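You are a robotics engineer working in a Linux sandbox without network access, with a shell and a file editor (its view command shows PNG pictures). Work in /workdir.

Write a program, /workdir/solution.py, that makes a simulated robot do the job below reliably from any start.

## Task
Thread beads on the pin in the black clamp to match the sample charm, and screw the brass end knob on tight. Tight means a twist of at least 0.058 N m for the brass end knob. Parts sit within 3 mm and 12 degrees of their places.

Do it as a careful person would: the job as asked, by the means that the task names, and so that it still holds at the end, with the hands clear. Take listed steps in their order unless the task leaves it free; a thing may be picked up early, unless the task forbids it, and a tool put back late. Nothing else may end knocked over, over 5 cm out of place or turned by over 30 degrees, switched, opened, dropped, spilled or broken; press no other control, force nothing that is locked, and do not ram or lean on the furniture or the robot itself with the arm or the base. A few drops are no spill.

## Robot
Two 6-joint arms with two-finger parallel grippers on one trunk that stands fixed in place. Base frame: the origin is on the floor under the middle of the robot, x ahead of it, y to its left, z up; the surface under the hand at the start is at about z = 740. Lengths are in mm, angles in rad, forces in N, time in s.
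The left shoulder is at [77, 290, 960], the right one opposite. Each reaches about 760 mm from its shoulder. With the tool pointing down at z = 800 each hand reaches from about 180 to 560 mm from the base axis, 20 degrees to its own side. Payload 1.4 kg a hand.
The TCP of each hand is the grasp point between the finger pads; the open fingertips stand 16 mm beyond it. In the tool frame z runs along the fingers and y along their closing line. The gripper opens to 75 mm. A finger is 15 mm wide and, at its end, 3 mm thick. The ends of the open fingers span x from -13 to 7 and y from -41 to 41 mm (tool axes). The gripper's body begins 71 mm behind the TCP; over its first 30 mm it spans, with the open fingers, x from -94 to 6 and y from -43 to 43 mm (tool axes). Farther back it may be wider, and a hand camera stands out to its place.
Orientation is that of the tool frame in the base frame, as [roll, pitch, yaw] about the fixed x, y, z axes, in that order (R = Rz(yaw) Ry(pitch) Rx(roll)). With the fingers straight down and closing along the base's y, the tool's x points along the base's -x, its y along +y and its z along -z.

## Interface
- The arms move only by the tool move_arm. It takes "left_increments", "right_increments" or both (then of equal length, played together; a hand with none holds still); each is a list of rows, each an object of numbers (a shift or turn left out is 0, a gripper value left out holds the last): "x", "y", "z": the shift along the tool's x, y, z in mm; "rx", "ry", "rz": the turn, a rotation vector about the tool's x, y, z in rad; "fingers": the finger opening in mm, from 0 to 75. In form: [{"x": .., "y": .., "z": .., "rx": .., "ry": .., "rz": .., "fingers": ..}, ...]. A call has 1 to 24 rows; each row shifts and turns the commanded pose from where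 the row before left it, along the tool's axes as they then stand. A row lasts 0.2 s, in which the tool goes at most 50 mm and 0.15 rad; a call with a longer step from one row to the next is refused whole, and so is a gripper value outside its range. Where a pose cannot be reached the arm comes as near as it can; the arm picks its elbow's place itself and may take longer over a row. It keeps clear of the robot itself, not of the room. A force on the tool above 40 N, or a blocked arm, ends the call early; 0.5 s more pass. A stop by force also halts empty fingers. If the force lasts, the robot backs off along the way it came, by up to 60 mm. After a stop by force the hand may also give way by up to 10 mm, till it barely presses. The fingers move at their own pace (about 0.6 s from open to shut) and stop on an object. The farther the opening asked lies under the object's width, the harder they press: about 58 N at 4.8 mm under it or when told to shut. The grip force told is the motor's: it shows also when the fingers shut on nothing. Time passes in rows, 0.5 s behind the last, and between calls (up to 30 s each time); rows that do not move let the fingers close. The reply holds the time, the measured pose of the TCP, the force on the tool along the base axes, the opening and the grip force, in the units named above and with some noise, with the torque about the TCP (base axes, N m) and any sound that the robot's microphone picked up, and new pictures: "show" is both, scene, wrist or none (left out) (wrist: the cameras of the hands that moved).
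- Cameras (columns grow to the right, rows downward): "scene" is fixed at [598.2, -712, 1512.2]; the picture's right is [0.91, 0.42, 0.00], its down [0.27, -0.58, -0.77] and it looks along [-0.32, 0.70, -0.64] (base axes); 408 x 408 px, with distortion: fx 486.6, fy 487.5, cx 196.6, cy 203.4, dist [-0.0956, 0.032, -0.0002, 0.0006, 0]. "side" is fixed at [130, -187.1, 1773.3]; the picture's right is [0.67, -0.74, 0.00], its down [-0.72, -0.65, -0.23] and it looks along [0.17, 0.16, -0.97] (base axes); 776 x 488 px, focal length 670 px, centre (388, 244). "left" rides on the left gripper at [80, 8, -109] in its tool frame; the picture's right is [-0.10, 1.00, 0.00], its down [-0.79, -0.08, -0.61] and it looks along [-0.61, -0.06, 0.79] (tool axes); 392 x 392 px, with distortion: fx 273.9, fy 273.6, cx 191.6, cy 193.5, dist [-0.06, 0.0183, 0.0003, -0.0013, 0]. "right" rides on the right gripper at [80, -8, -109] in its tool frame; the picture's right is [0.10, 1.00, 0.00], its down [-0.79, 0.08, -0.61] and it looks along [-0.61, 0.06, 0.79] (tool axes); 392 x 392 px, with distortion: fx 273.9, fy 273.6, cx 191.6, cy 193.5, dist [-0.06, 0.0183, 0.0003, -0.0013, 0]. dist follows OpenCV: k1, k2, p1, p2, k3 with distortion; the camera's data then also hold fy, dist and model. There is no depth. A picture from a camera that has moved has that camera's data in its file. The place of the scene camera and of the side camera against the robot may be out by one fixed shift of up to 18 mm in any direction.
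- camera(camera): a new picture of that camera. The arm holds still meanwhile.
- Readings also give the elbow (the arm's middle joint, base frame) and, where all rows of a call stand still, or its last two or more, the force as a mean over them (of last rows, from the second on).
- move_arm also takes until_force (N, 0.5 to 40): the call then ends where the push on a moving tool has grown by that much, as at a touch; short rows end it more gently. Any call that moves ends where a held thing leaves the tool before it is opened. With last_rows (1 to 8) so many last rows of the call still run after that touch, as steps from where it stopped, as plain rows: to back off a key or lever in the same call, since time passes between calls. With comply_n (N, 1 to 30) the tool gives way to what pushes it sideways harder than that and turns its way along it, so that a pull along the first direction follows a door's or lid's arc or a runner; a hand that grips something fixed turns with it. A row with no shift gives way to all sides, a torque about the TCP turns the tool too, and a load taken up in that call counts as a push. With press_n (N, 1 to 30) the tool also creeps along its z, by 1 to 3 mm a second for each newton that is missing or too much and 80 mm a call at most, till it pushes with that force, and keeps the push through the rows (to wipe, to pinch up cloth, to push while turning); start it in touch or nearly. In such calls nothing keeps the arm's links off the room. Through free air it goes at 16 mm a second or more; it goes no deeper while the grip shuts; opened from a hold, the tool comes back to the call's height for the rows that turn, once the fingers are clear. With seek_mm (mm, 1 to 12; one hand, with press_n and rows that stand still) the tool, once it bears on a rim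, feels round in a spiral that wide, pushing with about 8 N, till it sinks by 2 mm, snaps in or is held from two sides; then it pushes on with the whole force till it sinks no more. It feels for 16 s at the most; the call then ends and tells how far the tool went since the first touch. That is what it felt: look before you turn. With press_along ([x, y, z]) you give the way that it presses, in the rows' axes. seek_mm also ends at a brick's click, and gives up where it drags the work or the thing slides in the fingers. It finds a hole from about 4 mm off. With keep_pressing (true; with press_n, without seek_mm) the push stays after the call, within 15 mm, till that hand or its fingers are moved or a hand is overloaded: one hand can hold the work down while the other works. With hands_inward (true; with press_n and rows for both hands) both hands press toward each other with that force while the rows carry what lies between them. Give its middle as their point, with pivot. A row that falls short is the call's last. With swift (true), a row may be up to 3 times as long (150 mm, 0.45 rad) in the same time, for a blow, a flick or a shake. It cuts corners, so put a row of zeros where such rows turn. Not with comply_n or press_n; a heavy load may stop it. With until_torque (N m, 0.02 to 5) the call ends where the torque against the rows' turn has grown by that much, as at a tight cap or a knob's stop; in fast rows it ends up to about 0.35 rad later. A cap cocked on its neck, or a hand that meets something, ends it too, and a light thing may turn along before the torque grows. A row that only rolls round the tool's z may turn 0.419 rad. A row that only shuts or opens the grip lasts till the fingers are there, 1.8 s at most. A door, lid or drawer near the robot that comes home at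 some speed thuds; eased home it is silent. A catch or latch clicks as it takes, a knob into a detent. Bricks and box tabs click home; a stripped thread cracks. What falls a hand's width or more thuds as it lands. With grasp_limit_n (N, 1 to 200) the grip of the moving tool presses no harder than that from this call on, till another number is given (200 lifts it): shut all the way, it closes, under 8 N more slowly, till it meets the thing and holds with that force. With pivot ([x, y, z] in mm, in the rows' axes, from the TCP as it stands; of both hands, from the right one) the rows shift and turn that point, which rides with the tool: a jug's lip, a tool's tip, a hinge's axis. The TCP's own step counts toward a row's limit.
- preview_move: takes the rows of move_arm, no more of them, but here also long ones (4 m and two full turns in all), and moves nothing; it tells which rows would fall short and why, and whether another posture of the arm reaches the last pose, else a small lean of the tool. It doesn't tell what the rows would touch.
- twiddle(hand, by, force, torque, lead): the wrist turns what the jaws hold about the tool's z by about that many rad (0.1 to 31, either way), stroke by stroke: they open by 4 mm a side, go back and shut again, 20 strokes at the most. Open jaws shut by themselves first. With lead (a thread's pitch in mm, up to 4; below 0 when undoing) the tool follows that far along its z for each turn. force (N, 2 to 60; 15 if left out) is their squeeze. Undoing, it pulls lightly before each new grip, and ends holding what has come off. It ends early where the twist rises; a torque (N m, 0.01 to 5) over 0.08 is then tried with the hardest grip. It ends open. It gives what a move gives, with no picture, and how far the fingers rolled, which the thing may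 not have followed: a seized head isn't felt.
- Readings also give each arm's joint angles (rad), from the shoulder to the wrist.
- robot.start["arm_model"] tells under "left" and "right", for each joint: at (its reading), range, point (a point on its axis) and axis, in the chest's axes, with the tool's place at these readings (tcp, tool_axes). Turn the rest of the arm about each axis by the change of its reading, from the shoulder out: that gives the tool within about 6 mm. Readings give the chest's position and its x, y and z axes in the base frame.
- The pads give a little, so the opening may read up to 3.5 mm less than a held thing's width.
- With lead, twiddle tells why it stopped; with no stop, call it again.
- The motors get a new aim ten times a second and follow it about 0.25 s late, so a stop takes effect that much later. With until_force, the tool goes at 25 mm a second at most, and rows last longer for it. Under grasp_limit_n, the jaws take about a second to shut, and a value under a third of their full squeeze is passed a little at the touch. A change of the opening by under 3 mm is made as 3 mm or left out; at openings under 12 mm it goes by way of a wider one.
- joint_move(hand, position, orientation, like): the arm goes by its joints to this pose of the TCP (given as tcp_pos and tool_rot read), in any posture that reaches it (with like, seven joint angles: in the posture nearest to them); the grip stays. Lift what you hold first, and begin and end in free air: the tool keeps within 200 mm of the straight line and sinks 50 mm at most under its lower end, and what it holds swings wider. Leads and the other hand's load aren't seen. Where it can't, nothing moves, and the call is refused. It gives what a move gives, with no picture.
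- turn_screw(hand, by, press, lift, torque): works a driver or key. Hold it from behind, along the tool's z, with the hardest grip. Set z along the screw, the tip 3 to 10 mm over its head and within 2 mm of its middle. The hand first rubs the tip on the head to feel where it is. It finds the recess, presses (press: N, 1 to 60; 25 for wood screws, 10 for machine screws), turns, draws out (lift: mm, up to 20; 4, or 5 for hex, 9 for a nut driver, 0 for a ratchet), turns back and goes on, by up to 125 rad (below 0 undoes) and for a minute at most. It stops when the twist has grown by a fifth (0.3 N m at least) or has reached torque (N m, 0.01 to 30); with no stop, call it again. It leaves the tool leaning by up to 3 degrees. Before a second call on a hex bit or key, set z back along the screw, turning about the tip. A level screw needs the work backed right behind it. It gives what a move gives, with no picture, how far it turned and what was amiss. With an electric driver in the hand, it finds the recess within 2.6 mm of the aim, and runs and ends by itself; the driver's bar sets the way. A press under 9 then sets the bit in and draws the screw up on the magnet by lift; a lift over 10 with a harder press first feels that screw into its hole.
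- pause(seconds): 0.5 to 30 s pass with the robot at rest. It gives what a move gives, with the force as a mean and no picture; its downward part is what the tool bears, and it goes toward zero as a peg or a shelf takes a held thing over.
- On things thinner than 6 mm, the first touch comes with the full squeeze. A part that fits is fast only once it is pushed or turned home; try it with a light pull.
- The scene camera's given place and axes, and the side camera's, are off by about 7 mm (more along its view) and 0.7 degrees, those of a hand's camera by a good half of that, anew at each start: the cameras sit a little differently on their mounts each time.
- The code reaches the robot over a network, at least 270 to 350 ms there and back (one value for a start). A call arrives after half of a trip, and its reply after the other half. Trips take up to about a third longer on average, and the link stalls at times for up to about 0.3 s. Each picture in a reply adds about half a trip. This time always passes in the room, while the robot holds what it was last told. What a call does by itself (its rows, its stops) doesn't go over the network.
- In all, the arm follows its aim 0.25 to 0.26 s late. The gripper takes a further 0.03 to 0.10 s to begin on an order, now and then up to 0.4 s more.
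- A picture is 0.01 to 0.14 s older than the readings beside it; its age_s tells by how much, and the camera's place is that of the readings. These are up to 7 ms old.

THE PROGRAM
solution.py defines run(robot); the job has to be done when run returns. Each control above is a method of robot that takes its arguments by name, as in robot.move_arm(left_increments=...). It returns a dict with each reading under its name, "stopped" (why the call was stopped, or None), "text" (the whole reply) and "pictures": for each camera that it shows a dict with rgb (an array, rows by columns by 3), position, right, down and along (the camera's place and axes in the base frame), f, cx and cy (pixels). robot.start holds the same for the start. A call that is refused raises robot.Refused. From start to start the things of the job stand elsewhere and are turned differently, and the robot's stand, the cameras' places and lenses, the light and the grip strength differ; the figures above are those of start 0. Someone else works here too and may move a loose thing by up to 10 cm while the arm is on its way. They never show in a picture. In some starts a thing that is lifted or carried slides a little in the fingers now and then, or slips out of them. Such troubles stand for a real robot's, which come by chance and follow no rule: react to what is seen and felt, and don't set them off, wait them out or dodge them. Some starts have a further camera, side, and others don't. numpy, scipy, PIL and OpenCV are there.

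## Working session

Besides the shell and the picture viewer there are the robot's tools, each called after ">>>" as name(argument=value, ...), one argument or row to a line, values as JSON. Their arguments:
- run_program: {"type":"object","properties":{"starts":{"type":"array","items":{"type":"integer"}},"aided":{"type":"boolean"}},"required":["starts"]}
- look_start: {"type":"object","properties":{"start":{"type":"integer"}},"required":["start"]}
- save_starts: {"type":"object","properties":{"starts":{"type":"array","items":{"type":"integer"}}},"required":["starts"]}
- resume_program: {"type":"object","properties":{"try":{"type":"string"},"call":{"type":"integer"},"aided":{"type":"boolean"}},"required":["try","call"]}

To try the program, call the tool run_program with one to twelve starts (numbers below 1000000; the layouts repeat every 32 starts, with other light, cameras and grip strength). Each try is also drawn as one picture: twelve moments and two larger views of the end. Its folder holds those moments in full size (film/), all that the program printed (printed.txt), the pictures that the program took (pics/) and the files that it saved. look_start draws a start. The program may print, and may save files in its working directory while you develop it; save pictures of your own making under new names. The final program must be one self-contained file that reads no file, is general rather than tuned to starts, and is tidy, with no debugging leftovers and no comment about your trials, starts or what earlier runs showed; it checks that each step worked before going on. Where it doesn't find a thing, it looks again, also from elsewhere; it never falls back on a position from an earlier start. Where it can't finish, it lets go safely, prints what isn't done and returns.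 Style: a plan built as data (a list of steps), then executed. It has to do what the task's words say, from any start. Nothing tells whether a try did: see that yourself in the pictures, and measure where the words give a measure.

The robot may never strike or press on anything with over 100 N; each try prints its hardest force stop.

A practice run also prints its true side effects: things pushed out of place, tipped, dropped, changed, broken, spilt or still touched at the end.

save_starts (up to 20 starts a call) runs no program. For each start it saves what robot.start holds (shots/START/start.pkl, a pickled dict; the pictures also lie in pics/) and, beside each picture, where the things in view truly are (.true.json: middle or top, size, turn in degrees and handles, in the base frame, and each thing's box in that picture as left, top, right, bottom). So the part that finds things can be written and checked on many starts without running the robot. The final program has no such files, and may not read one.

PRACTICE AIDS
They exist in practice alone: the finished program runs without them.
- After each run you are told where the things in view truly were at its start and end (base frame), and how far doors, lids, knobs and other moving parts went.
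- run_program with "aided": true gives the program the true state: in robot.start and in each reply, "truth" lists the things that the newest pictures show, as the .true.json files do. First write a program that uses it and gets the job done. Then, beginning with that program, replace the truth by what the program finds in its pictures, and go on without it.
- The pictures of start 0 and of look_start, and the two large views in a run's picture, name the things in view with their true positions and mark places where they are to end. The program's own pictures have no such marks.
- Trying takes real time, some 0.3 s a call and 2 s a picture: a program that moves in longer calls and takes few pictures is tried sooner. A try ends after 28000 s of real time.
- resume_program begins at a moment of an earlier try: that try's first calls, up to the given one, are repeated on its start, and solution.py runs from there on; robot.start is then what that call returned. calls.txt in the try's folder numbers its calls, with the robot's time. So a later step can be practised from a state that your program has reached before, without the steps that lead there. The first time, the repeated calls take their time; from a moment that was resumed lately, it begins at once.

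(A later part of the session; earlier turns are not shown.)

```bash
cd /workdir && cat src/d_view.py src/e_world.py
```

```text
# ---------------------------------------------------------------- pictures

COLOURS = ("red", "teal", "blue", "gold", "cream")


def through_lens(lens, local):
    """Pixels of points given in a camera's axes."""
    depth = np.maximum(local[..., 2], 1.0)
    x, y = np.clip(local[..., 0] / depth, -2, 2), np.clip(local[..., 1] / depth, -2, 2)
    k1, k2, p1, p2, k3 = lens.get("dist", np.zeros(5))
    r = x * x + y * y
    gain = 1 + r * (k1 + r * (k2 + r * k3))
    return np.stack([lens["cx"] + lens["f"] * (x * gain + 2 * p1 * x * y + p2 * (r + 2 * x * x)),
                     lens["cy"] + lens.get("fy", lens["f"]) * (y * gain + p1 * (r + 2 * y * y) + 2 * p2 * x * y)], -1)


def sample(image, pixels, outside=None):
    """An image's values at pixels, between grid points too."""
    if image.ndim == 3:
        return np.stack([sample(image[..., k], pixels, outside) for k in range(image.shape[2])], -1)
    edge = {"mode": "nearest"} if outside is None else {"cval": outside}
    return map_coordinates(image, [pixels[..., 1], pixels[..., 0]], order=1, output=np.float32, **edge)


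def fill_hull(image, pixels, value):
    hull = cv2.convexHull(np.round(pixels * 8).astype(np.int32))
    cv2.fillConvexPoly(image, hull, value, shift=3)


def disc(radius):
    return cv2.getStructuringElement(cv2.MORPH_ELLIPSE, (2 * radius + 1, 2 * radius + 1))


def grown(mask, radius):
    return cv2.dilate(mask.astype(np.uint8), disc(radius)) > 0


def narrow(mask, width):
    """The bits of a mask that do not belong to a patch as wide as this."""
    return mask & ~grown(cv2.morphologyEx(mask.astype(np.uint8), cv2.MORPH_OPEN, np.ones((width, width), np.uint8)), 6)


@dataclass(eq=False)
class Blob:
    """A patch of one colour that may be a part."""
    view: "View"
    colour: str
    pixel: np.ndarray
    hull: np.ndarray
    on_board: bool
    yellowness: float

    @property
    def height(self):
        return (BOARD if self.on_board else TABLE) + 9

    @cached_property
    def bearing(self):
        return self.view.bearings(self.pixel[None])[0]

    def place(self):
        return self.view.on_level(self.pixel[None], self.height)[0]

    def size(self):
        """The diameter, in mm, of a disc that looks as large."""
        far = np.linalg.norm(self.place() - self.view.camera()[0])
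        return 2 * np.sqrt(cv2.contourArea(self.hull) / np.pi * self.bearing[2] ** 3) * far / self.view.lens["f"]


class View:
    """A hand camera's picture. Colours are log ratios to the table's, which shade does not change."""

    def __init__(self, arm, picture):
        self.arm, self.lens, self.opening = arm, picture, arm.opening
        self.rgb = np.asarray(picture["rgb"], np.float32)
        given = np.column_stack([picture[k] for k in ("right", "down", "along")])
        axes = Rotation.from_matrix(given).as_matrix() @ arm.camera_axes.T
        self.joints = inverse(arm.side, picture["position"] - axes @ arm.camera_place, axes) + arm.play

    def camera(self):
        return self.arm.camera(self.joints)

    def project(self, points):
        place, axes = self.camera()
        return through_lens(self.lens, (points - place) @ axes)

    def bearings(self, pixels):
        """Unit directions of pixels, in the camera's axes."""
        lens = self.lens
        matrix = np.array([[lens["f"], 0, lens["cx"]], [0, lens.get("fy", lens["f"]), lens["cy"]], [0, 0, 1]])
        flat = cv2.undistortPoints(np.asarray(pixels, float).reshape(-1, 1, 2), matrix,
                                   np.array(lens.get("dist", np.zeros(5)), float))[:, 0]
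        return unit(np.column_stack([flat, np.ones(len(flat))]))

    def rays(self, pixels):
        return self.bearings(pixels) @ self.camera()[1].T

    def on_level(self, pixels, height):
        """Where pixels' rays meet a level plane."""
        place, rays = self.camera()[0], self.rays(pixels)
        return place + rays * ((height - place[2]) / np.minimum(rays[:, 2], -0.02))[:, None]

    def hand_mask(self, margin, other=None):
        """Pixels that the camera's own hand covers, or nearly; or the other arm's, as it stands now."""
        mask = np.zeros(self.rgb.shape[:2], np.uint8)
        place, axes = other.pose() if other else self.arm.pose(self.joints)
        for piece in hand_pieces(round((other or self).opening))[:5]:
            between = piece[:, None] + np.linspace(0, 1, 4)[:, None, None, None] * (piece - piece[:, None])
            fill_hull(mask, self.project(place + between.reshape(-1, 3) @ axes.T), 1)
        return grown(mask, margin)

    @cached_property
    def free(self):
        return ~self.hand_mask(4)

    @cached_property
    def open(self):
        return ~self.hand_mask(1)

    @cached_property
    def slopes(self):
        """Slopes along columns and rows of the brightness and of two colour differences, over the brightness."""
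        smooth = cv2.GaussianBlur(self.rgb, (0, 0), 0.7)
        planes = smooth @ np.array([[0.33, 1.5, 0], [0.34, -1.5, -1.5], [0.33, 0, 1.5]], np.float32)
        bright = cv2.GaussianBlur(planes[..., 0], (0, 0), 5)[..., None] + 25
        return np.dstack(np.gradient(planes, axis=(1, 0))) / bright

    @cached_property
    def light(self):
        return cv2.GaussianBlur(self.rgb, (0, 0), 0.7).max(2)

    @cached_property
    def raw_tint(self):
        logs = np.log(cv2.GaussianBlur(self.rgb, (0, 0), 0.9) + 4)
        return logs[..., ::2] - logs[..., 1:2]

    @cached_property
    def tint(self):
        """How much redder, and how much bluer, than the table each pixel is."""
        red, blue = np.moveaxis(self.raw_tint - self.arm.table_tint, -1, 0)
        lost_green = np.where(self.rgb[..., 1] > 246, blue.clip(0), 0)      # green is the first to burn out
        return red - lost_green, blue - lost_green

    @cached_property
    def tones(self):
        """How much each pixel looks like each bead colour; cream and the table in deep shade differ only by degrees."""
        red, blue = self.tint
        cream = np.interp(red, (0.02, 0.14, 0.23, 0.3), (0, 1, 1, 0)) * (np.abs(blue) < 0.2)
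        return {**self.masks, "cream": np.maximum(cream, self.white_specks)}

    @cached_property
    def white_specks(self):
        return narrow(self.rgb[..., :2].min(2) > 249, 45)

    @cached_property
    def masks(self):
        """Which pixels have which colour."""
        red, blue = self.tint
        table = (red > -0.12) & (red < 0.05) & (np.abs(blue) < 0.16) & (self.light > 35) & self.free
        bright = np.median(self.light[table]) if table.any() else 150.0
        lit = self.light > 0.14 * bright
        masks = {"red": (red > 0.58) & (blue > -0.3),
                 "teal": (red < -0.2) & (blue < 0.3),
                 "blue": (blue > 0.3) & (red < 0.1) & (blue > 0.3 + red),
                 "gold": (blue < -0.2) & (blue < -0.08 - 1.25 * red),
                 "cream": (red > 0.055) & (red < 0.22) & (blue > -0.14) & (blue < 0.13) & (self.light > 0.3 * bright),
                 "board": (red > 0.22) & (red < 0.58) & (blue < 0.05) & (blue > -0.08 - 1.25 * red)}
        masks = {name: mask & lit for name, mask in masks.items()}
        masks["cream"] |= self.white_specks
        masks["gold"] |= narrow(masks["board"], 17) & grown(masks["gold"], 2)
        return {**masks, "table": table, "black": (self.light < 0.42 * bright) & (red > -0.02) & (red < 0.2) & (blue > 0)}

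    @cached_property
    def blobs(self):
        """The bead-sized patches of colour that lie whole on the table or a board."""
        found = []
        for colour in COLOURS:
            mask = self.masks[colour].astype(np.uint8)
            if colour in ("gold", "cream"):
                mask = cv2.morphologyEx(cv2.morphologyEx(mask, cv2.MORPH_CLOSE, disc(2)), cv2.MORPH_OPEN, disc(2))
            for contour in cv2.findContours(mask, cv2.RETR_EXTERNAL, cv2.CHAIN_APPROX_SIMPLE)[0]:
                blob = self.blob(colour, cv2.convexHull(contour)) if 20 < cv2.contourArea(contour) < 4000 else None
                if blob and 9 < blob.size() < 30 and in_work_area(blob.place()):
                    found.append(blob)
        return found

    def blob(self, colour, hull):
        moments = cv2.moments(hull)
        inside = cv2.fillConvexPoly(np.zeros(self.light.shape, np.uint8), hull, 1)
        near = grown(inside, 3)
        ring = grown(inside, 6) & ~near & self.free
        length, width = sorted(cv2.minAreaRect(hull)[1], reverse=True)
        cut = near[[0, -1]].any() or near[:, [0, -1]].any() or not self.open[inside > 0].all()
        if cut or length > 2.1 * width + 2 or ring.sum() < 10:
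            return None
        table, board = self.masks["table"][ring].mean(), self.masks["board"][ring].mean()
        if table + board < 0.62:
            return None
        yellowness = self.arm.table_tint[1] - np.percentile(self.raw_tint[inside > 0, 1], 25)
        return Blob(self, colour, np.array([moments["m10"], moments["m01"]]) / moments["m00"], hull,
                    board > 0.55 * table, yellowness)


def in_work_area(points):
    return ((points[..., :2] > WORK_AREA[0]) & (points[..., :2] < WORK_AREA[1])).all(-1)


def table_tint(views):
    """The table's colour to this camera: the commonest in the middle of the work area."""
    grid = box(np.arange(280, 600, 8), np.arange(-220, 220, 8), [TABLE])
    tints = []
    for view in views:
        pixels = view.project(grid)
        seen = sample(view.free & (view.light > 50) & (view.light < 250), pixels, 0) > 0.9
        tints.append(sample(view.raw_tint, pixels[seen]))
    tints = np.vstack(tints)
    alike = np.abs(tints[:, 0] - np.percentile(tints[:, 0], 15)) < 0.045
    return np.median(tints[alike], axis=0)


# ---------------------------------------------------------------- learning the arms' errors

TIP_MARKS = np.array([[5.6, -39.0, 12.6], [5.6, 39.0, 12.6]])   # the open fingertips' ends, as seen
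ERROR_SPREAD = np.r_[deg([0.5, 0.6, 0.6, 2.5, 1.5, 2.0]), [12, 8, 8], deg([0.6] * 3), [4, 4, 4]]


def fingertips(views):
    """Pixels of the two open fingertips, from pictures in which only the fingers stand still."""
    arm = views[0].arm
    brightest = np.sort([view.rgb[..., 1] for view in views], axis=0)[-2]
    tips = []
    for column, row in through_lens(views[0].lens, (TIP_MARKS - arm.camera_place) @ arm.camera_axes).astype(int):
        patch = brightest[row - 24:row + 30, column - 30:column + 30]
        dark, light = np.percentile(patch, 3), np.percentile(patch, 65)
        cover = np.clip((light - patch) / (light - dark) * 1.6 - 0.3, 0, 1)
        _, labels = cv2.connectedComponents((cover > 0.5).astype(np.uint8))
        cover *= cv2.dilate((labels == np.bincount(labels[-1], cover[-1] > 0.5).argmax()).astype(np.uint8), disc(2))
        above = np.cumsum(cover.sum(1))
        cover *= np.clip((60 - above) / np.maximum(cover.sum(1), 1e-3) + 1, 0, 1)[:, None]
        rows, columns = np.indices(cover.shape)
        tips.append([column - 30 + np.average(columns, weights=cover), row - 24 + np.average(rows, weights=cover)])
    return np.array(tips)


def calibrate(arms, views, wanted, widths=(40, 30, 20, 14, 10, 7, 5)):
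    """Choose the arms' errors so that all pictures agree on where the parts and the fingertips are."""
    own = {arm: [view for view in views if view.arm is arm] for arm in arms}
    blobs = {arm: [blob for view in own[arm] for blob in view.blobs if wanted(blob)] for arm in arms}
    tips = {arm: fingertips([view for view in own[arm] if view.opening == WIDE]) for arm in arms}
    every = [blob for arm in arms for blob in blobs[arm]]
    pairs = np.array([(i, j) for (i, a), (j, b) in itertools.combinations(enumerate(every), 2)
                      if a.colour == b.colour and a.view is not b.view]).reshape(-1, 2)
    if len(pairs) < 20:
        raise Trouble("too few beads are in sight")
    joints = {arm: np.array([blob.view.joints for blob in blobs[arm]]).reshape(-1, 6) for arm in arms}
    bearings = {arm: np.array([blob.bearing for blob in blobs[arm]]).reshape(-1, 3) for arm in arms}
    heights = np.array([blob.height for blob in every])
    middle = {arm: inverse(arm.side, np.array([380, 150 * arm.side, 850]), aim(0, 0)) for arm in arms}

    def places(errors):
        starts, rays = [], []
        for arm, part in zip(arms, errors.reshape(len(arms), -1)):
            arm.errors = part
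            place, axes = arm.camera(joints[arm])
            starts.append(place)
            rays.append(np.einsum("nij,nj->ni", axes, bearings[arm]))
        starts, rays = np.vstack(starts), np.vstack(rays)
        far = (heights - starts[:, 2]) / rays[:, 2]
        return (starts + far[:, None] * rays)[:, :2], far / -rays[:, 2] / 450

    def misfit(errors, chosen, weights):
        spots = places(errors)[0]
        terms = [((spots[chosen[:, 0]] - spots[chosen[:, 1]]) * weights[:, None]).ravel()]
        for arm in arms:
            place, axes = arm.mount()
            terms += [arm.errors / ERROR_SPREAD,
                      (arm.pose(middle[arm])[0] - forward(arm.side, middle[arm])[0]) / 5,
                      (through_lens(own[arm][0].lens, (TIP_MARKS - place) @ axes) - tips[arm]).ravel() / 0.4]
        return np.concatenate(terms)

    errors = np.concatenate([arm.errors for arm in arms])
    for width in widths:
        spots, blur = places(errors)
        apart = np.linalg.norm(spots[pairs[:, 0]] - spots[pairs[:, 1]], axis=1)
        scatter = np.hypot(blur[pairs[:, 0]], blur[pairs[:, 1]])
        kept = apart < 3 * width
        weights = 1 / (1 + (apart / width) ** 2) / np.hypot(scatter, width / 4) / 2
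        errors = least_squares(misfit, errors, args=(pairs[kept], weights[kept]), max_nfev=2,
                               x_scale=np.tile(ERROR_SPREAD, len(arms))).x
    places(errors)




# ---------------------------------------------------------------- where things are

BOARD_HALF = np.array([52.0, 76.0])
PEGS = box((-24, 24), (-48, 0, 48), [0])[:, :2]
SIGHT_LINE = turn(1, deg(-23)) @ UP     # in tool axes, from the camera past the fingertips


@dataclass(eq=False)
class Part:
    """A loose bead or the knob."""
    colour: str
    middle: np.ndarray
    size: float = 0.0            # as it looks from afar
    yellowness: float = 0.0
    shape: Shape = None          # known once it has been seen from close by
    axes: np.ndarray = None      # the third runs along the hole


def upright(spots, heights):
    """Points at each of the heights over each spot."""
    spots = np.asarray(spots, float)[..., None, :2]
    return np.concatenate(np.broadcast_arrays(spots[..., :1], spots[..., 1:], np.reshape(heights, (-1, 1))), -1)


def votes(views, images, points):
    """The mean, over the views that see them, of what the images show at each row of points."""
    total, count = 0.0, 0.0
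    for view, image in zip(views, images):
        pixels = view.project(points)
        seen = sample(view.free, pixels, 0)
        total = total + (sample(image, pixels, 0) * seen).sum(-1)
        count = count + seen.sum(-1)
    return total / (count + points.shape[-2])


def best_column(views, signs, around=None):
    """The spot that the views agree on best, and how well. A sign is an image per view and the heights at which it shows."""
    spot = WORK_AREA.mean(0) if around is None else around
    spans = [(np.ptp(WORK_AREA, axis=0) / 2, 5.0)] if around is None else []
    for span, step in spans + [((8, 8), 1.0)]:
        spots = spot + box(np.arange(-span[0], span[0], step), np.arange(-span[1], span[1], step), [0])[:, :2]
        score = 1.0
        for images, heights in signs:
            blurred = [cv2.GaussianBlur(image.astype(np.float32), (0, 0), 1 + 0.3 * step) for image in images]
            score = score * votes(views, blurred, upright(spots, heights))
        spot = spots[score.argmax()]
    return spot, score.max()


def thin_lines(view):
    """Where a picture shows a thin line that is darker than both its sides."""
    logs = np.log(cv2.GaussianBlur(view.rgb[..., 2], (0, 0), 0.7) + 10)
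    return np.clip(cv2.morphologyEx(logs, cv2.MORPH_BLACKHAT, disc(4)) / 0.5, 0, 1)


def bead_colours(view):
    """Where a picture shows bead colours in patches as wide as a bead."""
    mask = narrow(np.any([view.masks[colour] for colour in COLOURS], axis=0), 31).astype(np.uint8)
    return cv2.morphologyEx(cv2.morphologyEx(mask, cv2.MORPH_CLOSE, disc(2)), cv2.MORPH_OPEN, disc(3))


@lru_cache(None)
def hand_faces(opening):
    return [np.unique(ConvexHull(piece).equations.round(4), axis=0) for piece in hand_pieces(opening)]


@lru_cache(None)
def hand_points(opening):
    """Points that fill the hand, in tool axes."""
    grid = box(np.arange(-110, 111, 22), np.arange(-55, 56, 22), np.arange(-205, 20, 22))
    outside = np.min([(grid @ faces[:, :3].T + faces[:, 3]).max(1) for faces in hand_faces(opening)], axis=0)
    return np.vstack([grid[(outside < 6) & (outside > -20)], *hand_pieces(opening)[:2]])


class World:
    """What stands on the table, and how far an arm keeps from it."""

    def __init__(self, arms):
        self.arms = arms
        self.pin = self.sample = None
        self.stack_top = COLLAR
        self.boards, self.parts = [], []

    def other(self, arm):
        return self.arms[arm is self.arms[0]]

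    def find_fixtures(self, views):
        black = [cv2.dilate((view.masks["black"] & view.free).astype(np.uint8), disc(4)) for view in views]
        self.pin, pin_score = best_column(views, [([thin_lines(view) for view in views], np.linspace(COLLAR + 15, PIN_TIP - 8, 5)),
                                                  (black, [TABLE + 18])], self.pin)
        self.sample, sample_score = best_column(views, [([bead_colours(view) for view in views],
                                                         np.linspace(COLLAR, PIN_TIP - 20, 5))], self.sample)
        self.scores = pin_score, sample_score
        if pin_score < 0.12:
            raise Trouble("the pin in its clamp is not in sight")
        if sample_score < 0.3:
            raise Trouble("the sample charm is not in sight")

    def find_boards(self, views):
        step = 2.0
        xs, ys = (np.arange(*span, step) for span in WORK_AREA.T)
        cells = box(xs, ys, [BOARD])[:, None]
        wood = votes(views, [view.masks["board"] for view in views], cells)
        table = votes(views, [view.masks["table"] for view in views], cells)
        mask = ((wood > 0.15) & (wood > table)).reshape(len(xs), len(ys)).astype(np.uint8)
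        mask = cv2.morphologyEx(cv2.morphologyEx(mask, cv2.MORPH_CLOSE, disc(3)), cv2.MORPH_OPEN, disc(3))
        self.boards = []
        for contour in cv2.findContours(mask, cv2.RETR_EXTERNAL, cv2.CHAIN_APPROX_SIMPLE)[0]:
            corners = cv2.boxPoints(cv2.minAreaRect(contour))[:, ::-1] * step + WORK_AREA[0]
            short, long = sorted(np.diff(corners[:3], axis=0), key=np.linalg.norm)
            if np.abs(np.linalg.norm([short, long], axis=1) - 2 * BOARD_HALF).max() < 25:
                self.boards.append((corners.mean(0), unit(np.array([short, long]))))

    def floor(self, points, margin=0.0):
        """The height of the table or the board under points; above everything while nothing is known."""
        height = np.full(points.shape[:-1], TABLE if self.pin is not None else SAMPLE_TOP + 25)
        for middle, axes in self.boards:
            height[(np.abs((points[..., :2] - middle) @ axes.T) < BOARD_HALF + margin).all(-1)] = BOARD
        return height

    def is_loose(self, blob):
        """Whether a blob is neither a bit of the clamp nor of a charm."""
        place, camera = blob.place(), blob.view.camera()[0]
        if (np.abs(place[:2] - self.pin) < (26, 56)).all() or np.linalg.norm(place[:2] - self.sample) < 36:
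            return False
        columns = np.vstack([upright(self.sample, np.arange(TABLE + 15, SAMPLE_TOP, 6)),
                             upright(self.pin, np.arange(COLLAR, self.stack_top, 6))])
        return np.linalg.norm(np.cross(columns - camera, unit(place - camera)), axis=1).min() > 17

    def find_parts(self, views):
        """Gather the blobs that several views agree on."""
        blobs = [blob for view in views for blob in view.blobs if self.is_loose(blob)]
        places = np.array([blob.place() for blob in blobs]).reshape(-1, 3)
        colours = np.array([blob.colour for blob in blobs])
        apart = np.linalg.norm(places[:, None, :2] - places[:, :2], axis=-1)
        alike, left = (apart < 10) & (colours[:, None] == colours), np.ones(len(blobs), bool)
        self.parts = []
        while (alike & left)[left].sum(1).max(initial=0) >= 2:
            first = ((alike & left).sum(1) * left).argmax()
            group = np.flatnonzero(alike[first] & left)
            self.parts.append(Part(colours[first], np.median(places[group], axis=0),
                                   np.median([blobs[i].size() for i in group]),
                                   np.median([blobs[i].yellowness for i in group])))
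            self.parts[-1].count = len(group)
            left &= ~(apart[first] < np.where(colours == colours[first], 24, 14))

    def obstacles(self, arm, without):
        """Balls (x, y, z, radius) that cover the things, with the room that each needs."""
        groups = [(box([BEAM_FRONT - 12], np.arange(-400, 401, 20), [BEAM_TOP - 12]), 24)]
        if self.pin is not None:
            groups += [(box(self.pin[0] + np.r_[-10, 10], self.pin[1] + np.r_[-16, 0, 16], [TABLE + 22]), 20),
                       (box(self.pin[:1], self.pin[1] + np.r_[-36, 36], [TABLE]), 17),
                       (upright(self.sample, np.linspace(TABLE + 20, SAMPLE_TOP - 9, 10)), 22),
                       (upright(self.sample + 22 * turn(2, deg(np.arange(0, 360, 45)))[:, :2, 0], [TABLE + 6, TABLE + 22]), 23)]
            if "pin" not in without:
                groups.append((upright(self.pin, np.linspace(COLLAR, PIN_TIP + 2, 9)), 19))
        groups += [(part.middle, 14) for part in self.parts if part not in without]
        groups += [(upright(middle + PEGS @ axes, [BOARD + 3]), 6) for middle, axes in self.boards]
        other = self.other(arm)
        place, axes = other.pose()
        groups += [(np.linspace(*chain(other.side, other.joints)[0][2:4], 5), 80),
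                   (place + hand_points(round(other.opening)) @ axes.T - 10 * UP, 28)]
        return np.vstack([np.pad(np.reshape(points, (-1, 3)), ((0, 0), (0, 1)), constant_values=radius)
                          for points, radius in groups])

    def clearance(self, arm, joints, opening=None, without=(), graze=False):
        """The room to spare round the arm at each row of joint readings; below zero it is too near something.

        With graze, fingertips that just clear the ground count as clear.
        """
        opening = round(arm.opening if opening is None else opening)
        balls = self.obstacles(arm, without)
        links, tcp, axes = chain(arm.side, joints + sag(joints) + arm.errors[:6])
        tcp = tcp + arm.errors[6:9]
        local = (balls[:, :3] - tcp[:, None]) @ axes
        room = [((local @ faces[:, :3].T + faces[:, 3]).max(-1) - balls[:, 3]).min(-1) for faces in hand_faces(opening)]
        for start, end in itertools.pairwise(links[2:5]):
            for point in np.linspace(start, end, 4)[1:] + arm.errors[6:9]:
                room.append((np.linalg.norm(balls[:, :3] - point[:, None], axis=-1) - balls[:, 3]).min(-1) - 50)
        corners = np.vstack(hand_pieces(opening))
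        points = tcp[:, None] + corners @ axes.swapaxes(1, 2)
        ground = np.maximum((points[..., 0] < BEAM_FRONT + 5) * (BEAM_TOP + 5), self.floor(points, 4))
        over = points[..., 2] - ground - np.where(corners[:, 2] > 0, 0, 4)
        room.append(np.where(graze & (corners[:, 2] > 0) & (over > 0.5), np.inf, over).min(-1))
        return np.min(room, axis=0)

    def route(self, arm, goal, without=()):
        """Joint waypoints from where the arm is to goal that keep clear of everything."""
        pair = np.array([arm.joints, goal])
        ends, slack = arm.pose(pair)[0], np.minimum(self.clearance(arm, pair, without=without), 2) - 2
        random = np.random.default_rng(0)

        def is_clear(start, end, growth):
            """Whether the joints can go straight; the room asked grows with the distance from the route's ends."""
            far = np.linalg.norm(np.diff(forward(arm.side, np.linspace(start, end, 5))[0], axis=0), axis=1).sum()
            path = np.linspace(start, end, int(far / 10 + np.abs(end - start).max() / 0.08) + 2)
            away = np.linalg.norm(arm.pose(path)[0][:, None] - ends, axis=-1)
            needed = np.minimum((slack + growth * away).min(1), 14)
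            return all((self.clearance(arm, path[some], without=without) >= needed[some]).all()
                       for some in (slice(0, None, 5), slice(None)))

        def exits(joints, growth, count):
            place, axes = arm.pose(joints)
            ways = np.array([UP, UP, -axes[:, 2], -axes[:, 2] * (1, 1, 0)])[np.arange(count) % 4]
            shifts = unit(random.normal(size=(count, 3)) * random.uniform(0.05, 0.9, (count, 1)) + ways)
            tips = np.outer(random.normal(0.1, 0.2, count), np.cross(place - shoulder(arm.side), UP) / 450)
            vias = arm.solve(place + shifts * random.uniform(20, 230, (count, 1)), Rotation.from_rotvec(tips).as_matrix() @ axes)
            vias = vias[joint_room(vias) > 0.05]
            vias = vias[self.clearance(arm, vias, without=without) > 14] if len(vias) else vias
            return [joints] + [via for via in vias if is_clear(joints, via, growth)]

        if is_clear(*pair, 0.2):
            return pair[1:]
        for growth, count in ((0.2, 70), (0.07, 250)):
            paths = [np.array([pair[0], out, back, pair[1]])
                     for out, back in itertools.product(*(exits(joints, growth, count) for joints in pair))]
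            paths.sort(key=lambda path: np.linalg.norm(np.diff(path, axis=0) * (4, 4, 3, 2, 2, 1), axis=1).sum())
            for path in paths[:60] + paths[60::max(1, len(paths) // 150)]:
                if is_clear(path[1], path[2], growth):
                    return np.array([b for a, b in itertools.pairwise(path) if np.any(a != b)])
        raise Trouble(f"the {arm.name} arm has no clear way")

    def in_sight(self, arm, joints, target):
        """For rows of joint readings: whether nothing stands between the camera and target."""
        balls = self.obstacles(arm, ())
        balls = balls[np.linalg.norm(balls[:, :3] - target, axis=1) > 1.5 * balls[:, 3]]
        line = target + np.linspace(0.06, 1, 20)[:, None, None] * (arm.camera(joints)[0] - target)
        return (np.linalg.norm(line[..., None, :] - balls[:, :3], axis=-1) > balls[:, 3]).all((0, 2))

    def viewpoint(self, arm, target, yaw, pitch, distance, aside=0.0, leeway=deg(75)):
        """Joint readings for a look at target, as near to the wish as reach and room allow, and how far from it they are.

        aside rolls the hand out of the level; leeway is how far the yaw may differ.
        """
        changes = box(np.linspace(-leeway, leeway, 13), deg(np.arange(-30, 61, 6)), np.arange(0, 260, 20))
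        cost = np.linalg.norm(changes / (leeway / 3, deg(15), 50), axis=1)
        yaws, pitches, distances = (changes + (yaw, pitch, distance)).T
        axes = aim(yaws, pitches) @ turn(0, aside)
        held = arm.mount()[0] * (1, 0, 1) + np.outer(distances, SIGHT_LINE)
        options = arm.solve(target - np.einsum("nij,nj->ni", axes, held), axes)
        if self.sample is not None and target[2] > COLLAR and np.linalg.norm(target[:2] - self.sample) > 30:
            behind = (self.sample - target[:2]) @ turn(2, yaws)[:, :2, :2]
            cost = cost + 2 * ((behind[:, 0] > 0) & (np.abs(behind[:, 1]) < 40))
        order = np.argsort(cost)
        order = order[joint_room(options[order]) > deg(3)]
        for first in range(0, len(order), 100):
            some = order[first:first + 100]
            good = (self.clearance(arm, options[some]) > 12) & self.in_sight(arm, options[some], target)
            if good.any():
                return options[some[good][0]], cost[some[good][0]]
        return None, np.inf


def heading(arm, point):
    """The yaw of the line from the arm's shoulder to point."""
    return np.arctan2(point[1] - shoulder(arm.side)[1], point[0] - shoulder(arm.side)[0])
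```

```bash
cd /workdir && cat src/f_fit.py src/g_plan.py
```

```text
# ---------------------------------------------------------------- measuring a part from close by

def along(axis, spin=0.0):
    """Axes whose third is the given unit vector: upright ones, spun and then tipped over the shortest way."""
    hinge = np.cross(UP, axis) + [1e-9, 0, 0]
    return Rotation.from_rotvec(unit(hinge) * np.arccos(np.clip(axis[2], -1, 1))).as_matrix() @ turn(2, spin)


def outline(view, shape, middle, axes, count=48):
    """Pixels evenly spread round a shape's outline, and the outward normals there."""
    ring = cv2.convexHull(view.project(middle + shape.corners @ axes.T).astype(np.float32))[:, 0]
    ring = np.vstack([ring, ring[:1]])
    run = np.r_[0, np.cumsum(np.linalg.norm(np.diff(ring, axis=0), axis=1))]
    at = np.linspace(0, run[-1], count, endpoint=False) + [[-1], [0], [1]]
    before, pixels, after = np.stack([np.interp(at % run[-1], run, values) for values in ring.T], -1)
    return pixels, unit(after - before)[:, ::-1] * (1, -1)


def edge_strength(view, pixels, normals):
    """How fast the colour changes across the normals, as a share of the brightness per pixel."""
    slope = sample(view.slopes, pixels).reshape(pixels.shape[:-1] + (2, 3))
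    return np.linalg.norm((slope * normals[..., None]).sum(-2), axis=-1)


def edge_score(view, pixels, normals):
    """From 0 to 1: how clearly a sharp edge, rather than mere shading, runs through each pixel."""
    inner, strength, outer = (edge_strength(view, pixels + step * normals, normals) for step in (-2.5, 0, 2.5))
    strength = np.maximum(strength - 0.4 * (inner + outer), 0)
    return strength / (strength + 0.03)


def snap(view, pixels, normals, span, colour=None):
    """The whole-pixel shift that lays an outline best on the picture's edges, with the colour inside it."""
    shifts = box(*[np.arange(-span, span + 1)] * 2, [0])[:, :2]
    moved = pixels + shifts[:, None]
    score, seen = edge_score(view, moved, normals), sample(view.open, moved, 0)
    if colour:
        inside, outside = (sample(view.tones[colour], moved + step * normals) for step in (-3, 3))
        score = score + 0.3 * (inside - outside)
    return shifts[((seen * score).sum(1) / (seen.sum(1) + 2)).argmax()]


def edges(view, pixels, normals, span):
    """How far along each normal the nearest clear edge lies, and how much each may be trusted."""
    steps = np.arange(-span - 1, span + 1.01, 0.25)
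    line = pixels[:, None] + steps[:, None] * normals[:, None]
    strength = edge_strength(view, line, normals[:, None])
    rows, peak = np.arange(len(pixels)), (strength * np.exp(-0.5 * (steps / span) ** 2))[:, 4:-4].argmax(1) + 4
    near = peak[:, None] + np.arange(-4, 5)
    bump = np.maximum(strength[rows[:, None], near] - 0.6 * strength[rows, peak, None], 0) + 1e-9
    trust = strength[rows, peak] / (strength[rows, peak] + 0.04) * (sample(view.open, line, 0).min(1) > 0.5)
    return (bump * steps[near]).sum(1) / bump.sum(1), trust


def fit_outline(view, pixels, normals):
    """Shift and swell an outline onto the edges; returns the shift, the swell and each point's misfit and trust."""
    design, change = np.column_stack([normals, np.ones(len(normals))]), np.zeros(3)
    for span in (2.0, 1.25):
        offsets, trust = edges(view, pixels + change[:2] + change[2] * normals, normals, span)
        offsets = offsets + design @ change
        for _ in range(4):
            weighed = design.T * trust / (1 + ((offsets - design @ change) / (0.3 * span)) ** 2)
            change = np.linalg.solve(weighed @ design + np.diag([0.01, 0.01, 2.0]), weighed @ offsets)
    return change[:2], change[2], offsets - design @ change, trust


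def colour_spot(view, colour, point, span):
    """The pixel near point's where a bead-sized patch of the colour lies, and how fully it fills it."""
    pixel = view.project(point)
    scale = view.lens["f"] / np.linalg.norm(point - view.camera()[0])
    mask = (view.tones[colour] * view.open).astype(np.float32)
    inner, outer = (disc(int(round(radius * scale))).astype(np.float32) for radius in (10, 14))
    core = cv2.filter2D(mask, -1, inner) / inner.sum()
    score = core - 0.8 * (cv2.filter2D(mask, -1, outer) - core * inner.sum()) / (outer.sum() - inner.sum())
    rows, columns = np.indices(mask.shape)
    apart = np.hypot(columns - pixel[0], rows - pixel[1]) / (span * scale)
    score = np.where(apart < 1, cv2.GaussianBlur(score, (0, 0), 2) - 0.05 * apart ** 2, -1)
    row, column = np.unravel_index(score.argmax(), score.shape)
    return np.array([column, row], float), score.max()


def moved_to(view, point, pixel):
    """The point as far from the camera that shows at pixel."""
    place = view.camera()[0]
    return place + view.rays(pixel[None])[0] * np.linalg.norm(point - place)


def place_in(view, shape, middle, axes, span, colour=None, hidden=None):
    """Lay a shape on a picture near middle; returns where it then lies and how ill it fits."""
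    pixels, normals = outline(view, shape, middle, axes)
    if hidden is not None:
        shown = sample(hidden, pixels) < 0.5
        if shown.sum() < 10:
            return middle, 1.0
        pixels, normals = pixels[shown], normals[shown]
    shift = snap(view, pixels, normals, span, colour)
    fine, swell, misfit, trust = fit_outline(view, pixels + shift, normals)
    seen = sample(view.open, pixels + shift, 0)
    fault = (trust * np.minimum((misfit + 0.4 * swell) ** 2, 1) + (seen - trust).clip(0) * 0.3).sum() / (seen.sum() + 1e-3)
    return moved_to(view, middle, view.project(middle) + shift + fine), fault if seen.mean() > 0.3 else 1.0


def colour_fault(view, colour, shape, middle, axes):
    """How far the colour fails to stop at a shape's outline."""
    pixels, normals = outline(view, shape, middle, axes)
    inside, outside = (sample(view.masks[colour], pixels + step * normals).mean() for step in (-2.5, 3))
    return 1 - inside + outside


def hole_evidence(view, shape, middle, axes):
    """For hole axes (n by 3): how much dark area, in square mm, a picture shows where the hole would be."""
    ring, normals = outline(view, shape, middle, axes.T if shape is CUBE else np.eye(3))
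    inside = np.zeros(view.light.shape, np.uint8)
    fill_hull(inside, ring - 0.7 * normals, 1)
    light = view.light * inside
    dark = inside * view.open * (1 - light / (cv2.morphologyEx(light, cv2.MORPH_CLOSE, disc(6)) + 1))
    across = unit(np.cross(axes, [0.6, 0.8, 1e-3]))
    angles = np.arange(16)[:, None] * np.pi * (3 - np.sqrt(5))
    spokes = (np.cos(angles) * across[:, None] + np.sin(angles) * np.cross(axes, across)[:, None])
    spokes *= HOLE * np.sqrt((np.arange(16)[:, None] + 0.5) / 16)
    total = 0.0
    for end in (-1,) if shape is KNOB else (-1, 1):
        mouths = middle + end * (shape.below - 0.3) * axes
        pixels = view.project(mouths[:, None] + spokes)
        facing = (unit(view.camera()[0] - mouths) * end * axes).sum(1).clip(0)
        total = total + np.pi * HOLE ** 2 * facing * ((sample(dark, pixels) - 0.2) * sample(view.open, pixels, 0)).mean(1)
    return total


def outline_evidence(view, shape, middle, axes):
    """For hole axes (n by 3) of a nearly round shape: how well its outline in a picture suits each."""
    radius = shape.reach(np.linspace(-1, 1, 21)).mean()
    pixels, normals = outline(view, Shape("ball", 0, 0, 0, ball(radius, -radius, radius)), middle, np.eye(3))
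    offsets, trust = edges(view, pixels, normals, 1.5)
    steps = (view.rays(pixels + normals) - view.rays(pixels)) * np.linalg.norm(middle - view.camera()[0])
    misfit = radius + offsets * np.linalg.norm(steps, axis=1) - shape.reach(axes @ unit(steps).T)
    design, weights = np.column_stack([normals, np.ones(len(normals))]), np.tile(trust, (len(axes), 1))
    for _ in range(3):
        normal = np.einsum("dk,ki,kj->dij", weights, design, design) + np.diag([0.01, 0.01, 3])
        left = misfit - np.linalg.solve(normal, ((weights * misfit) @ design)[..., None])[..., 0] @ design.T
        weights = trust / (1 + (left / 0.2) ** 2)
    return -0.15 * (trust * np.log1p((left / 0.2) ** 2)).sum(1)


def cone(axis, step, count):
    """Unit vectors on a grid round axis."""
    grid = box(*[np.arange(-count, count + 1) * step] * 2, [1])
    return unit(grid) @ along(axis).T


def directions(step):
    """Unit vectors spread evenly all round."""
    heights = np.linspace(1, -1, int(4 * np.pi / step ** 2))
    angles = np.arange(len(heights)) * np.pi * (3 - np.sqrt(5))
    radii = np.sqrt(1 - heights ** 2)
    return np.column_stack([radii * np.cos(angles), radii * np.sin(angles), heights])


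def hole_axis(views, middles, shape):
    """The axis of a round bead or the knob. Upright is taken unless the pictures clearly speak against it."""
    def evidence(axes):
        return sum(hole_evidence(view, shape, middle, axes) + outline_evidence(view, shape, middle, axes)
                   for view, middle in zip(views, middles))

    options = directions(deg(6))
    options = cone(options[evidence(options).argmax()], deg(1.5), 4)
    scores = evidence(np.vstack([options, UP]))
    axis = options[scores[:-1].argmax()]
    if shape is not KNOB and axis[2] < 0:
        axis = -axis
    DEBUG.append((np.degrees(np.arccos(axis[2])), scores.max() - scores[-1]))
    return UP if axis[2] > np.cos(deg(14)) or scores.max() - scores[-1] < 1.5 else axis


DEBUG = []


def lean_across(view, middle, hinge):
    """By what angle about the level hinge an all but upright round bead is tipped."""
    tips = box(deg(np.arange(-24, 25)), deg(np.arange(-12, 13, 3)), [0])[:, :2]
    axes = Rotation.from_rotvec(tips @ [hinge, np.cross(UP, hinge)]).apply(UP)
    return tips[(hole_evidence(view, ROUND, middle, axes) - (tips / deg(8)) ** 2 @ (0.04, 0.15)).argmax(), 0]


def recognise(views, middles, colour, shapes):
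    """The shape and axes that best fit a part seen near middles in the views; also its place in each, and the misfit."""
    def best(shape, options, starts, span):
        fits = []
        for axes in options:
            places, faults = zip(*(place_in(view, shape, middle, axes, span) for view, middle in zip(views, starts)))
            stray = np.mean([colour_fault(view, colour, shape, place, axes) for view, place in zip(views, places)])
            fits.append((np.mean(faults) + 0.3 * stray, shape, axes, places))
        return min(fits, key=lambda fit: fit[0])

    def refined(shape):
        lying = [along(turn(2, yaw)[:, 0]) for yaw in deg(np.arange(0, 180, 12))]
        options = {CUBE: turn(2, deg(np.arange(0, 90, 9))), BARREL: [np.eye(3), *lying]}.get(shape, [np.eye(3)])
        fit = best(shape, options, middles, 5)
        for step in deg([4, 2, 1]):
            _, _, axes, places = fit
            if shape is CUBE:
                fit = best(shape, turn(2, np.array([-step, 0, step])) @ axes, places, 0)
            elif shape is BARREL and axes[2, 2] < 0.9:
                fit = best(shape, map(along, cone(axes[:, 2], step, 1)), places, 0)
        return fit

    fault, shape, axes, places = min(map(refined, shapes), key=lambda fit: fit[0])
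    if shape is CUBE:
        evidence = sum(hole_evidence(view, shape, place, axes.T) for view, place in zip(views, places))
        axes = np.roll(axes, 2 - (evidence + (0, 0, 1)).argmax(), axis=1)
    elif shape is not BARREL:
        fault, shape, axes, places = best(shape, [along(hole_axis(views, places, shape))], places, 0)
    return shape, axes, places, fault


def meet(views, points, near, spread):
    """Where the lines of sight to points meet, given that it is within about spread of near; and how far they miss it."""
    total = np.diag(1 / np.broadcast_to(spread, 3) ** 2.0)
    pull, flats = total @ near, []
    for view, point in zip(views, points):
        ray = unit(point - view.camera()[0])
        flats.append(np.eye(3) - np.outer(ray, ray))
        total, pull = total + flats[-1] / 0.25 ** 2, pull + flats[-1] @ point / 0.25 ** 2
    found = np.linalg.solve(total, pull)
    return found, max(np.linalg.norm(flat @ (point - found)) for flat, point in zip(flats, points))


def pin_tip_in(view, tip, foot, span):
    """Where the pin's tip lies in a picture, as a point near tip, and how clearly it shows; the pin is bare down to foot."""
    scale = view.lens["f"] / np.linalg.norm(tip - view.camera()[0])
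    start, way = view.project(tip), unit(view.project(foot) - view.project(tip))
    side = np.array([way[1], -way[0]])
    bare = min(np.linalg.norm(view.project(foot) - start), 30 * scale)
    reach = int(span * scale)
    downs, acrosses = np.arange(-reach - 12, reach + bare + 1), np.arange(-reach - 8, reach + 8.1, 0.25)
    grid = start + downs[:, None, None] * way + acrosses[:, None] * side
    logs = np.log(sample(cv2.GaussianBlur(view.rgb, (0, 0), 0.6), grid) + 10)
    brass = cv2.blur(logs @ np.float32([0.35, 0.35, -1.2]), (int(6 * scale) | 1, 1))
    gap = int(12 * scale)
    ridge = np.minimum(brass - np.roll(brass, gap, 1), brass - np.roll(brass, -gap, 1)) * sample(view.open, grid, 0)
    level = np.clip(ridge / 0.25, -0.3, 1)
    sums = np.cumsum(level + 0.2 * np.clip(ridge, 0, 1), axis=0)
    length, rows = int(max(bare - 2, 4)), np.arange(11, 2 * reach + 13)
    near = min(length, 10)
    score = ((sums[rows + length] - sums[rows]) / length + (sums[rows + near] - sums[rows]) / near) / 2 - (sums[rows] - sums[rows - 8]) / 8
    score -= 0.2 * (downs[rows, None] ** 2 + acrosses ** 2) / reach ** 2
    row, column = np.unravel_index(score[:, 32:-32].argmax(), score[:, 32:-32].shape)
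    clarity, row, column = score[row, column + 32], rows[row], column + 32
    columns = column + np.arange(-gap, gap + 1)
    strip = brass[row + 2:row + 1 + length, columns]
    strip = strip - np.linspace(strip[:, 0], strip[:, -1], len(columns)).T
    weights = np.maximum(strip - 0.35 * strip.max(1, keepdims=True), 0) + 1e-6
    middles, runs = weights @ acrosses[columns] / weights.sum(1), np.arange(len(weights)) + 1.5
    trust = np.clip(ridge[row + 2:row + 1 + length, column] / 0.3, 0.01, 1)
    design, line = np.column_stack([np.ones(len(runs)), runs]), np.array([np.median(middles), 0])
    for _ in range(3):
        weighed = design.T * trust / (1 + ((middles - design @ line) / 0.3) ** 2)
        line = np.linalg.solve(weighed @ design + np.diag([0, 60]), weighed @ middles)
    profile = ridge[row - 4:row + 6, column]
    share = np.clip(profile / max(np.median(profile[-4:]), 0.05), 0, 1)
    end = downs[row + 3] + 0.5 - share[:-2].sum() + 0.8 * scale
    return moved_to(view, tip, start + end * way + line[0] * side), clarity



def seen_aside(view, part, middle, axes, way, hidden, rise):
    """How far along way, and how far up, a half hidden part lies from middle in a picture; and how well it shows."""
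    pixels, normals = outline(view, part.shape, middle, axes, 64)
    shown = sample(hidden, pixels) < 0.5
    pixels, normals = pixels[shown], normals[shown]
    colour, black = view.masks[part.colour], view.masks["black"]
    slopes = view.project(middle + np.array([way, UP])) - view.project(middle)
    steps = box(np.arange(-7, 7.01, 0.1), np.arange(-1, 1.01, 0.1) * rise, [0])[:, :2]
    moved = pixels + (steps @ slopes)[:, None]
    strength = edge_strength(view, moved, normals)
    score = strength / (strength + 0.05)
    if part.colour == "cream":
        score = score * (1 - sample(black, moved - 1.5 * normals))
    else:
        inside, outside = (sample(colour, moved + step * normals) for step in (-1.5, 2.5))
        score = score * (0.3 + 0.7 * inside) * (1 - 0.5 * outside) + 0.1 * (inside - outside)
    score = score.sum(1) / (len(pixels) + 4) - (steps / (45, 4.7 * rise)) ** 2 @ (1, 1)
    step, design = steps[score.argmax()], normals @ slopes.T
    for span in (1.5, 1.0):
        moved = pixels + step @ slopes
        offsets, trust = edges(view, moved, normals, span)
        offsets = offsets + design @ step
        if part.colour == "cream":
            trust = trust * (1 - sample(black, moved - 2 * normals))
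        else:
            trust = trust * sample(colour, moved - 2.5 * normals) * (1 - 0.8 * sample(black, moved + 2 * normals))
        for _ in range(4):
            weighed = design.T * trust / (1 + ((offsets - design @ step) / (0.3 * span)) ** 2)
            step = np.linalg.solve(weighed @ design + np.diag([0.01, 0.7 / rise ** 2]), weighed @ offsets)
    return step, score.max()


# ---------------------------------------------------------------- choosing how to hold a part

HOVER = 35.0                                  # over a part on the table, or over the pin
PITCHES = deg(np.arange(-28, 49, 4))
WATCH = deg([137, 120, 150])                  # angles between the two hands' lines of sight at the pin


@dataclass(eq=False)
class Grip:
    """A way to take a part; once it is taken, how it sits in the hand."""
    arm: Arm
    part: Part
    yaw: float
    pitch: float
    held: np.ndarray        # the part's middle, in tool axes
    opening: float
    cost: float

    @property
    def axes(self):
        return aim(self.yaw, self.pitch)

    @cached_property
    def part_axes(self):
        """The part's axes in the tool frame."""
        return self.axes.T @ self.part.axes

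    @property
    def mouth(self):
        """The lower end of an upright part's hole, in tool axes."""
        return self.held - self.part.shape.below * self.part_axes[:, 2]


def rest_height(shape, axes):
    """How high a shape's middle lies when it rests turned like this."""
    return -(shape.corners @ axes[2]).min()


def hold_point(height, pitch):
    """Where between the pads to hold a middle that lies this high, so that the fingertips just clear the ground."""
    across = 1.5 + np.sin(pitch)
    corner = np.maximum((7 - across) * np.sin(pitch), (-6 - across) * np.sin(pitch))
    deep = np.maximum(16 - (height - 2.2 - corner) / np.cos(pitch), 9.5)
    return np.stack([across, np.zeros_like(across), deep], -1)


def pose_cost(world, arm, middles, axes, held, opening, without, rises):
    """What speaks against holding tool points held at middles and at rises over them; infinite where it can't be done."""
    places = middles - np.einsum("nij,nj->ni", axes, np.broadcast_to(held, (len(axes), 3)))
    stack = np.array([arm.solve(places + rise * UP, axes) for rise in rises])
    limit = joint_room(stack).min(0)
    room = np.full(len(axes), -1.0)
    able = limit > deg(3)
    if able.any():
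        room[able] = np.min([world.clearance(arm, joints[able], opening, without, graze=True) for joints in stack], axis=0)
    with np.errstate(invalid="ignore"):
        cost = 3 * np.exp(-room.clip(0) / 5) + 3 * np.exp(-limit.clip(0) / deg(6)) + 0.5 * (stack[0, :, 4:] ** 2).sum(1)
    return np.where(room > 0, cost, np.inf)


def grips(world, arm, part):
    """All ways in which the arm can take the part, with the closing line square to its hole."""
    axis = part.axes[:, 2]
    if axis[2] < 0.999:
        yaws = np.arctan2(axis[1], axis[0]) + deg([0, 180])
    elif part.shape is CUBE:
        yaws = np.arctan2(part.axes[1, 0], part.axes[0, 0]) + deg([0, 90, 180, 270])
    else:
        yaws = deg(np.arange(-180, 180, 10))
    yaws, pitches, _ = box(yaws, PITCHES, [0]).T
    height = rest_height(part.shape, part.axes)
    middle = np.r_[part.middle[:2], world.floor(part.middle[None])[0] + height]
    held = hold_point(height, pitches)
    found = []
    for spare, penalty in ((14, 0), (8, 1.5)):
        opening = part.shape.width + spare
        costs = pose_cost(world, arm, middle, aim(yaws, pitches), held, opening, (part,), (0, 15, HOVER))
        costs = costs + penalty + 0.3 * (held[:, 2] - 9.5)
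        found += [Grip(arm, part, yaws[i], pitches[i], held[i], opening, costs[i]) for i in np.flatnonzero(costs < np.inf)]
    return found


def pin_yaw(world, arm, shape, pitch, held):
    """The best yaw at which to hold a part over the pin, across the other hand's line of sight, and its cost."""
    wish = (heading(arm, world.pin) + heading(world.other(arm), world.pin)) / 2 - arm.side * WATCH[0] / 2
    yaws = wish + deg(np.arange(-60, 61, 10))
    middle = np.r_[world.pin, PIN_TIP + shape.below]
    costs = pose_cost(world, arm, middle, aim(yaws, pitch), held, shape.width + 14, ("pin",), (0, HOVER, -20))
    behind = (world.sample - world.pin) @ turn(2, yaws)[:, :2, :2]
    costs = costs + ((yaws - wish) / deg(25)) ** 2 + 2 * ((behind[:, 0] > 0) & (np.abs(behind[:, 1]) < 40))
    return yaws[costs.argmin()], costs.min()


def grip_for_pin(world, part):
    """The best grip of an upright part with which it can also be set on the pin, or None."""
    best, least = None, np.inf
    for arm in world.arms:
        at_pin = {}
        for grip in sorted(grips(world, arm, part), key=lambda grip: grip.cost):
            if grip.pitch not in at_pin:
                at_pin[grip.pitch] = pin_yaw(world, arm, part.shape, grip.pitch, grip.held)[1]
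            cost = grip.cost + at_pin[grip.pitch] + ((grip.pitch - deg(20)) / deg(25)) ** 2
            if cost < least:
                best, least = grip, cost
    return best
```

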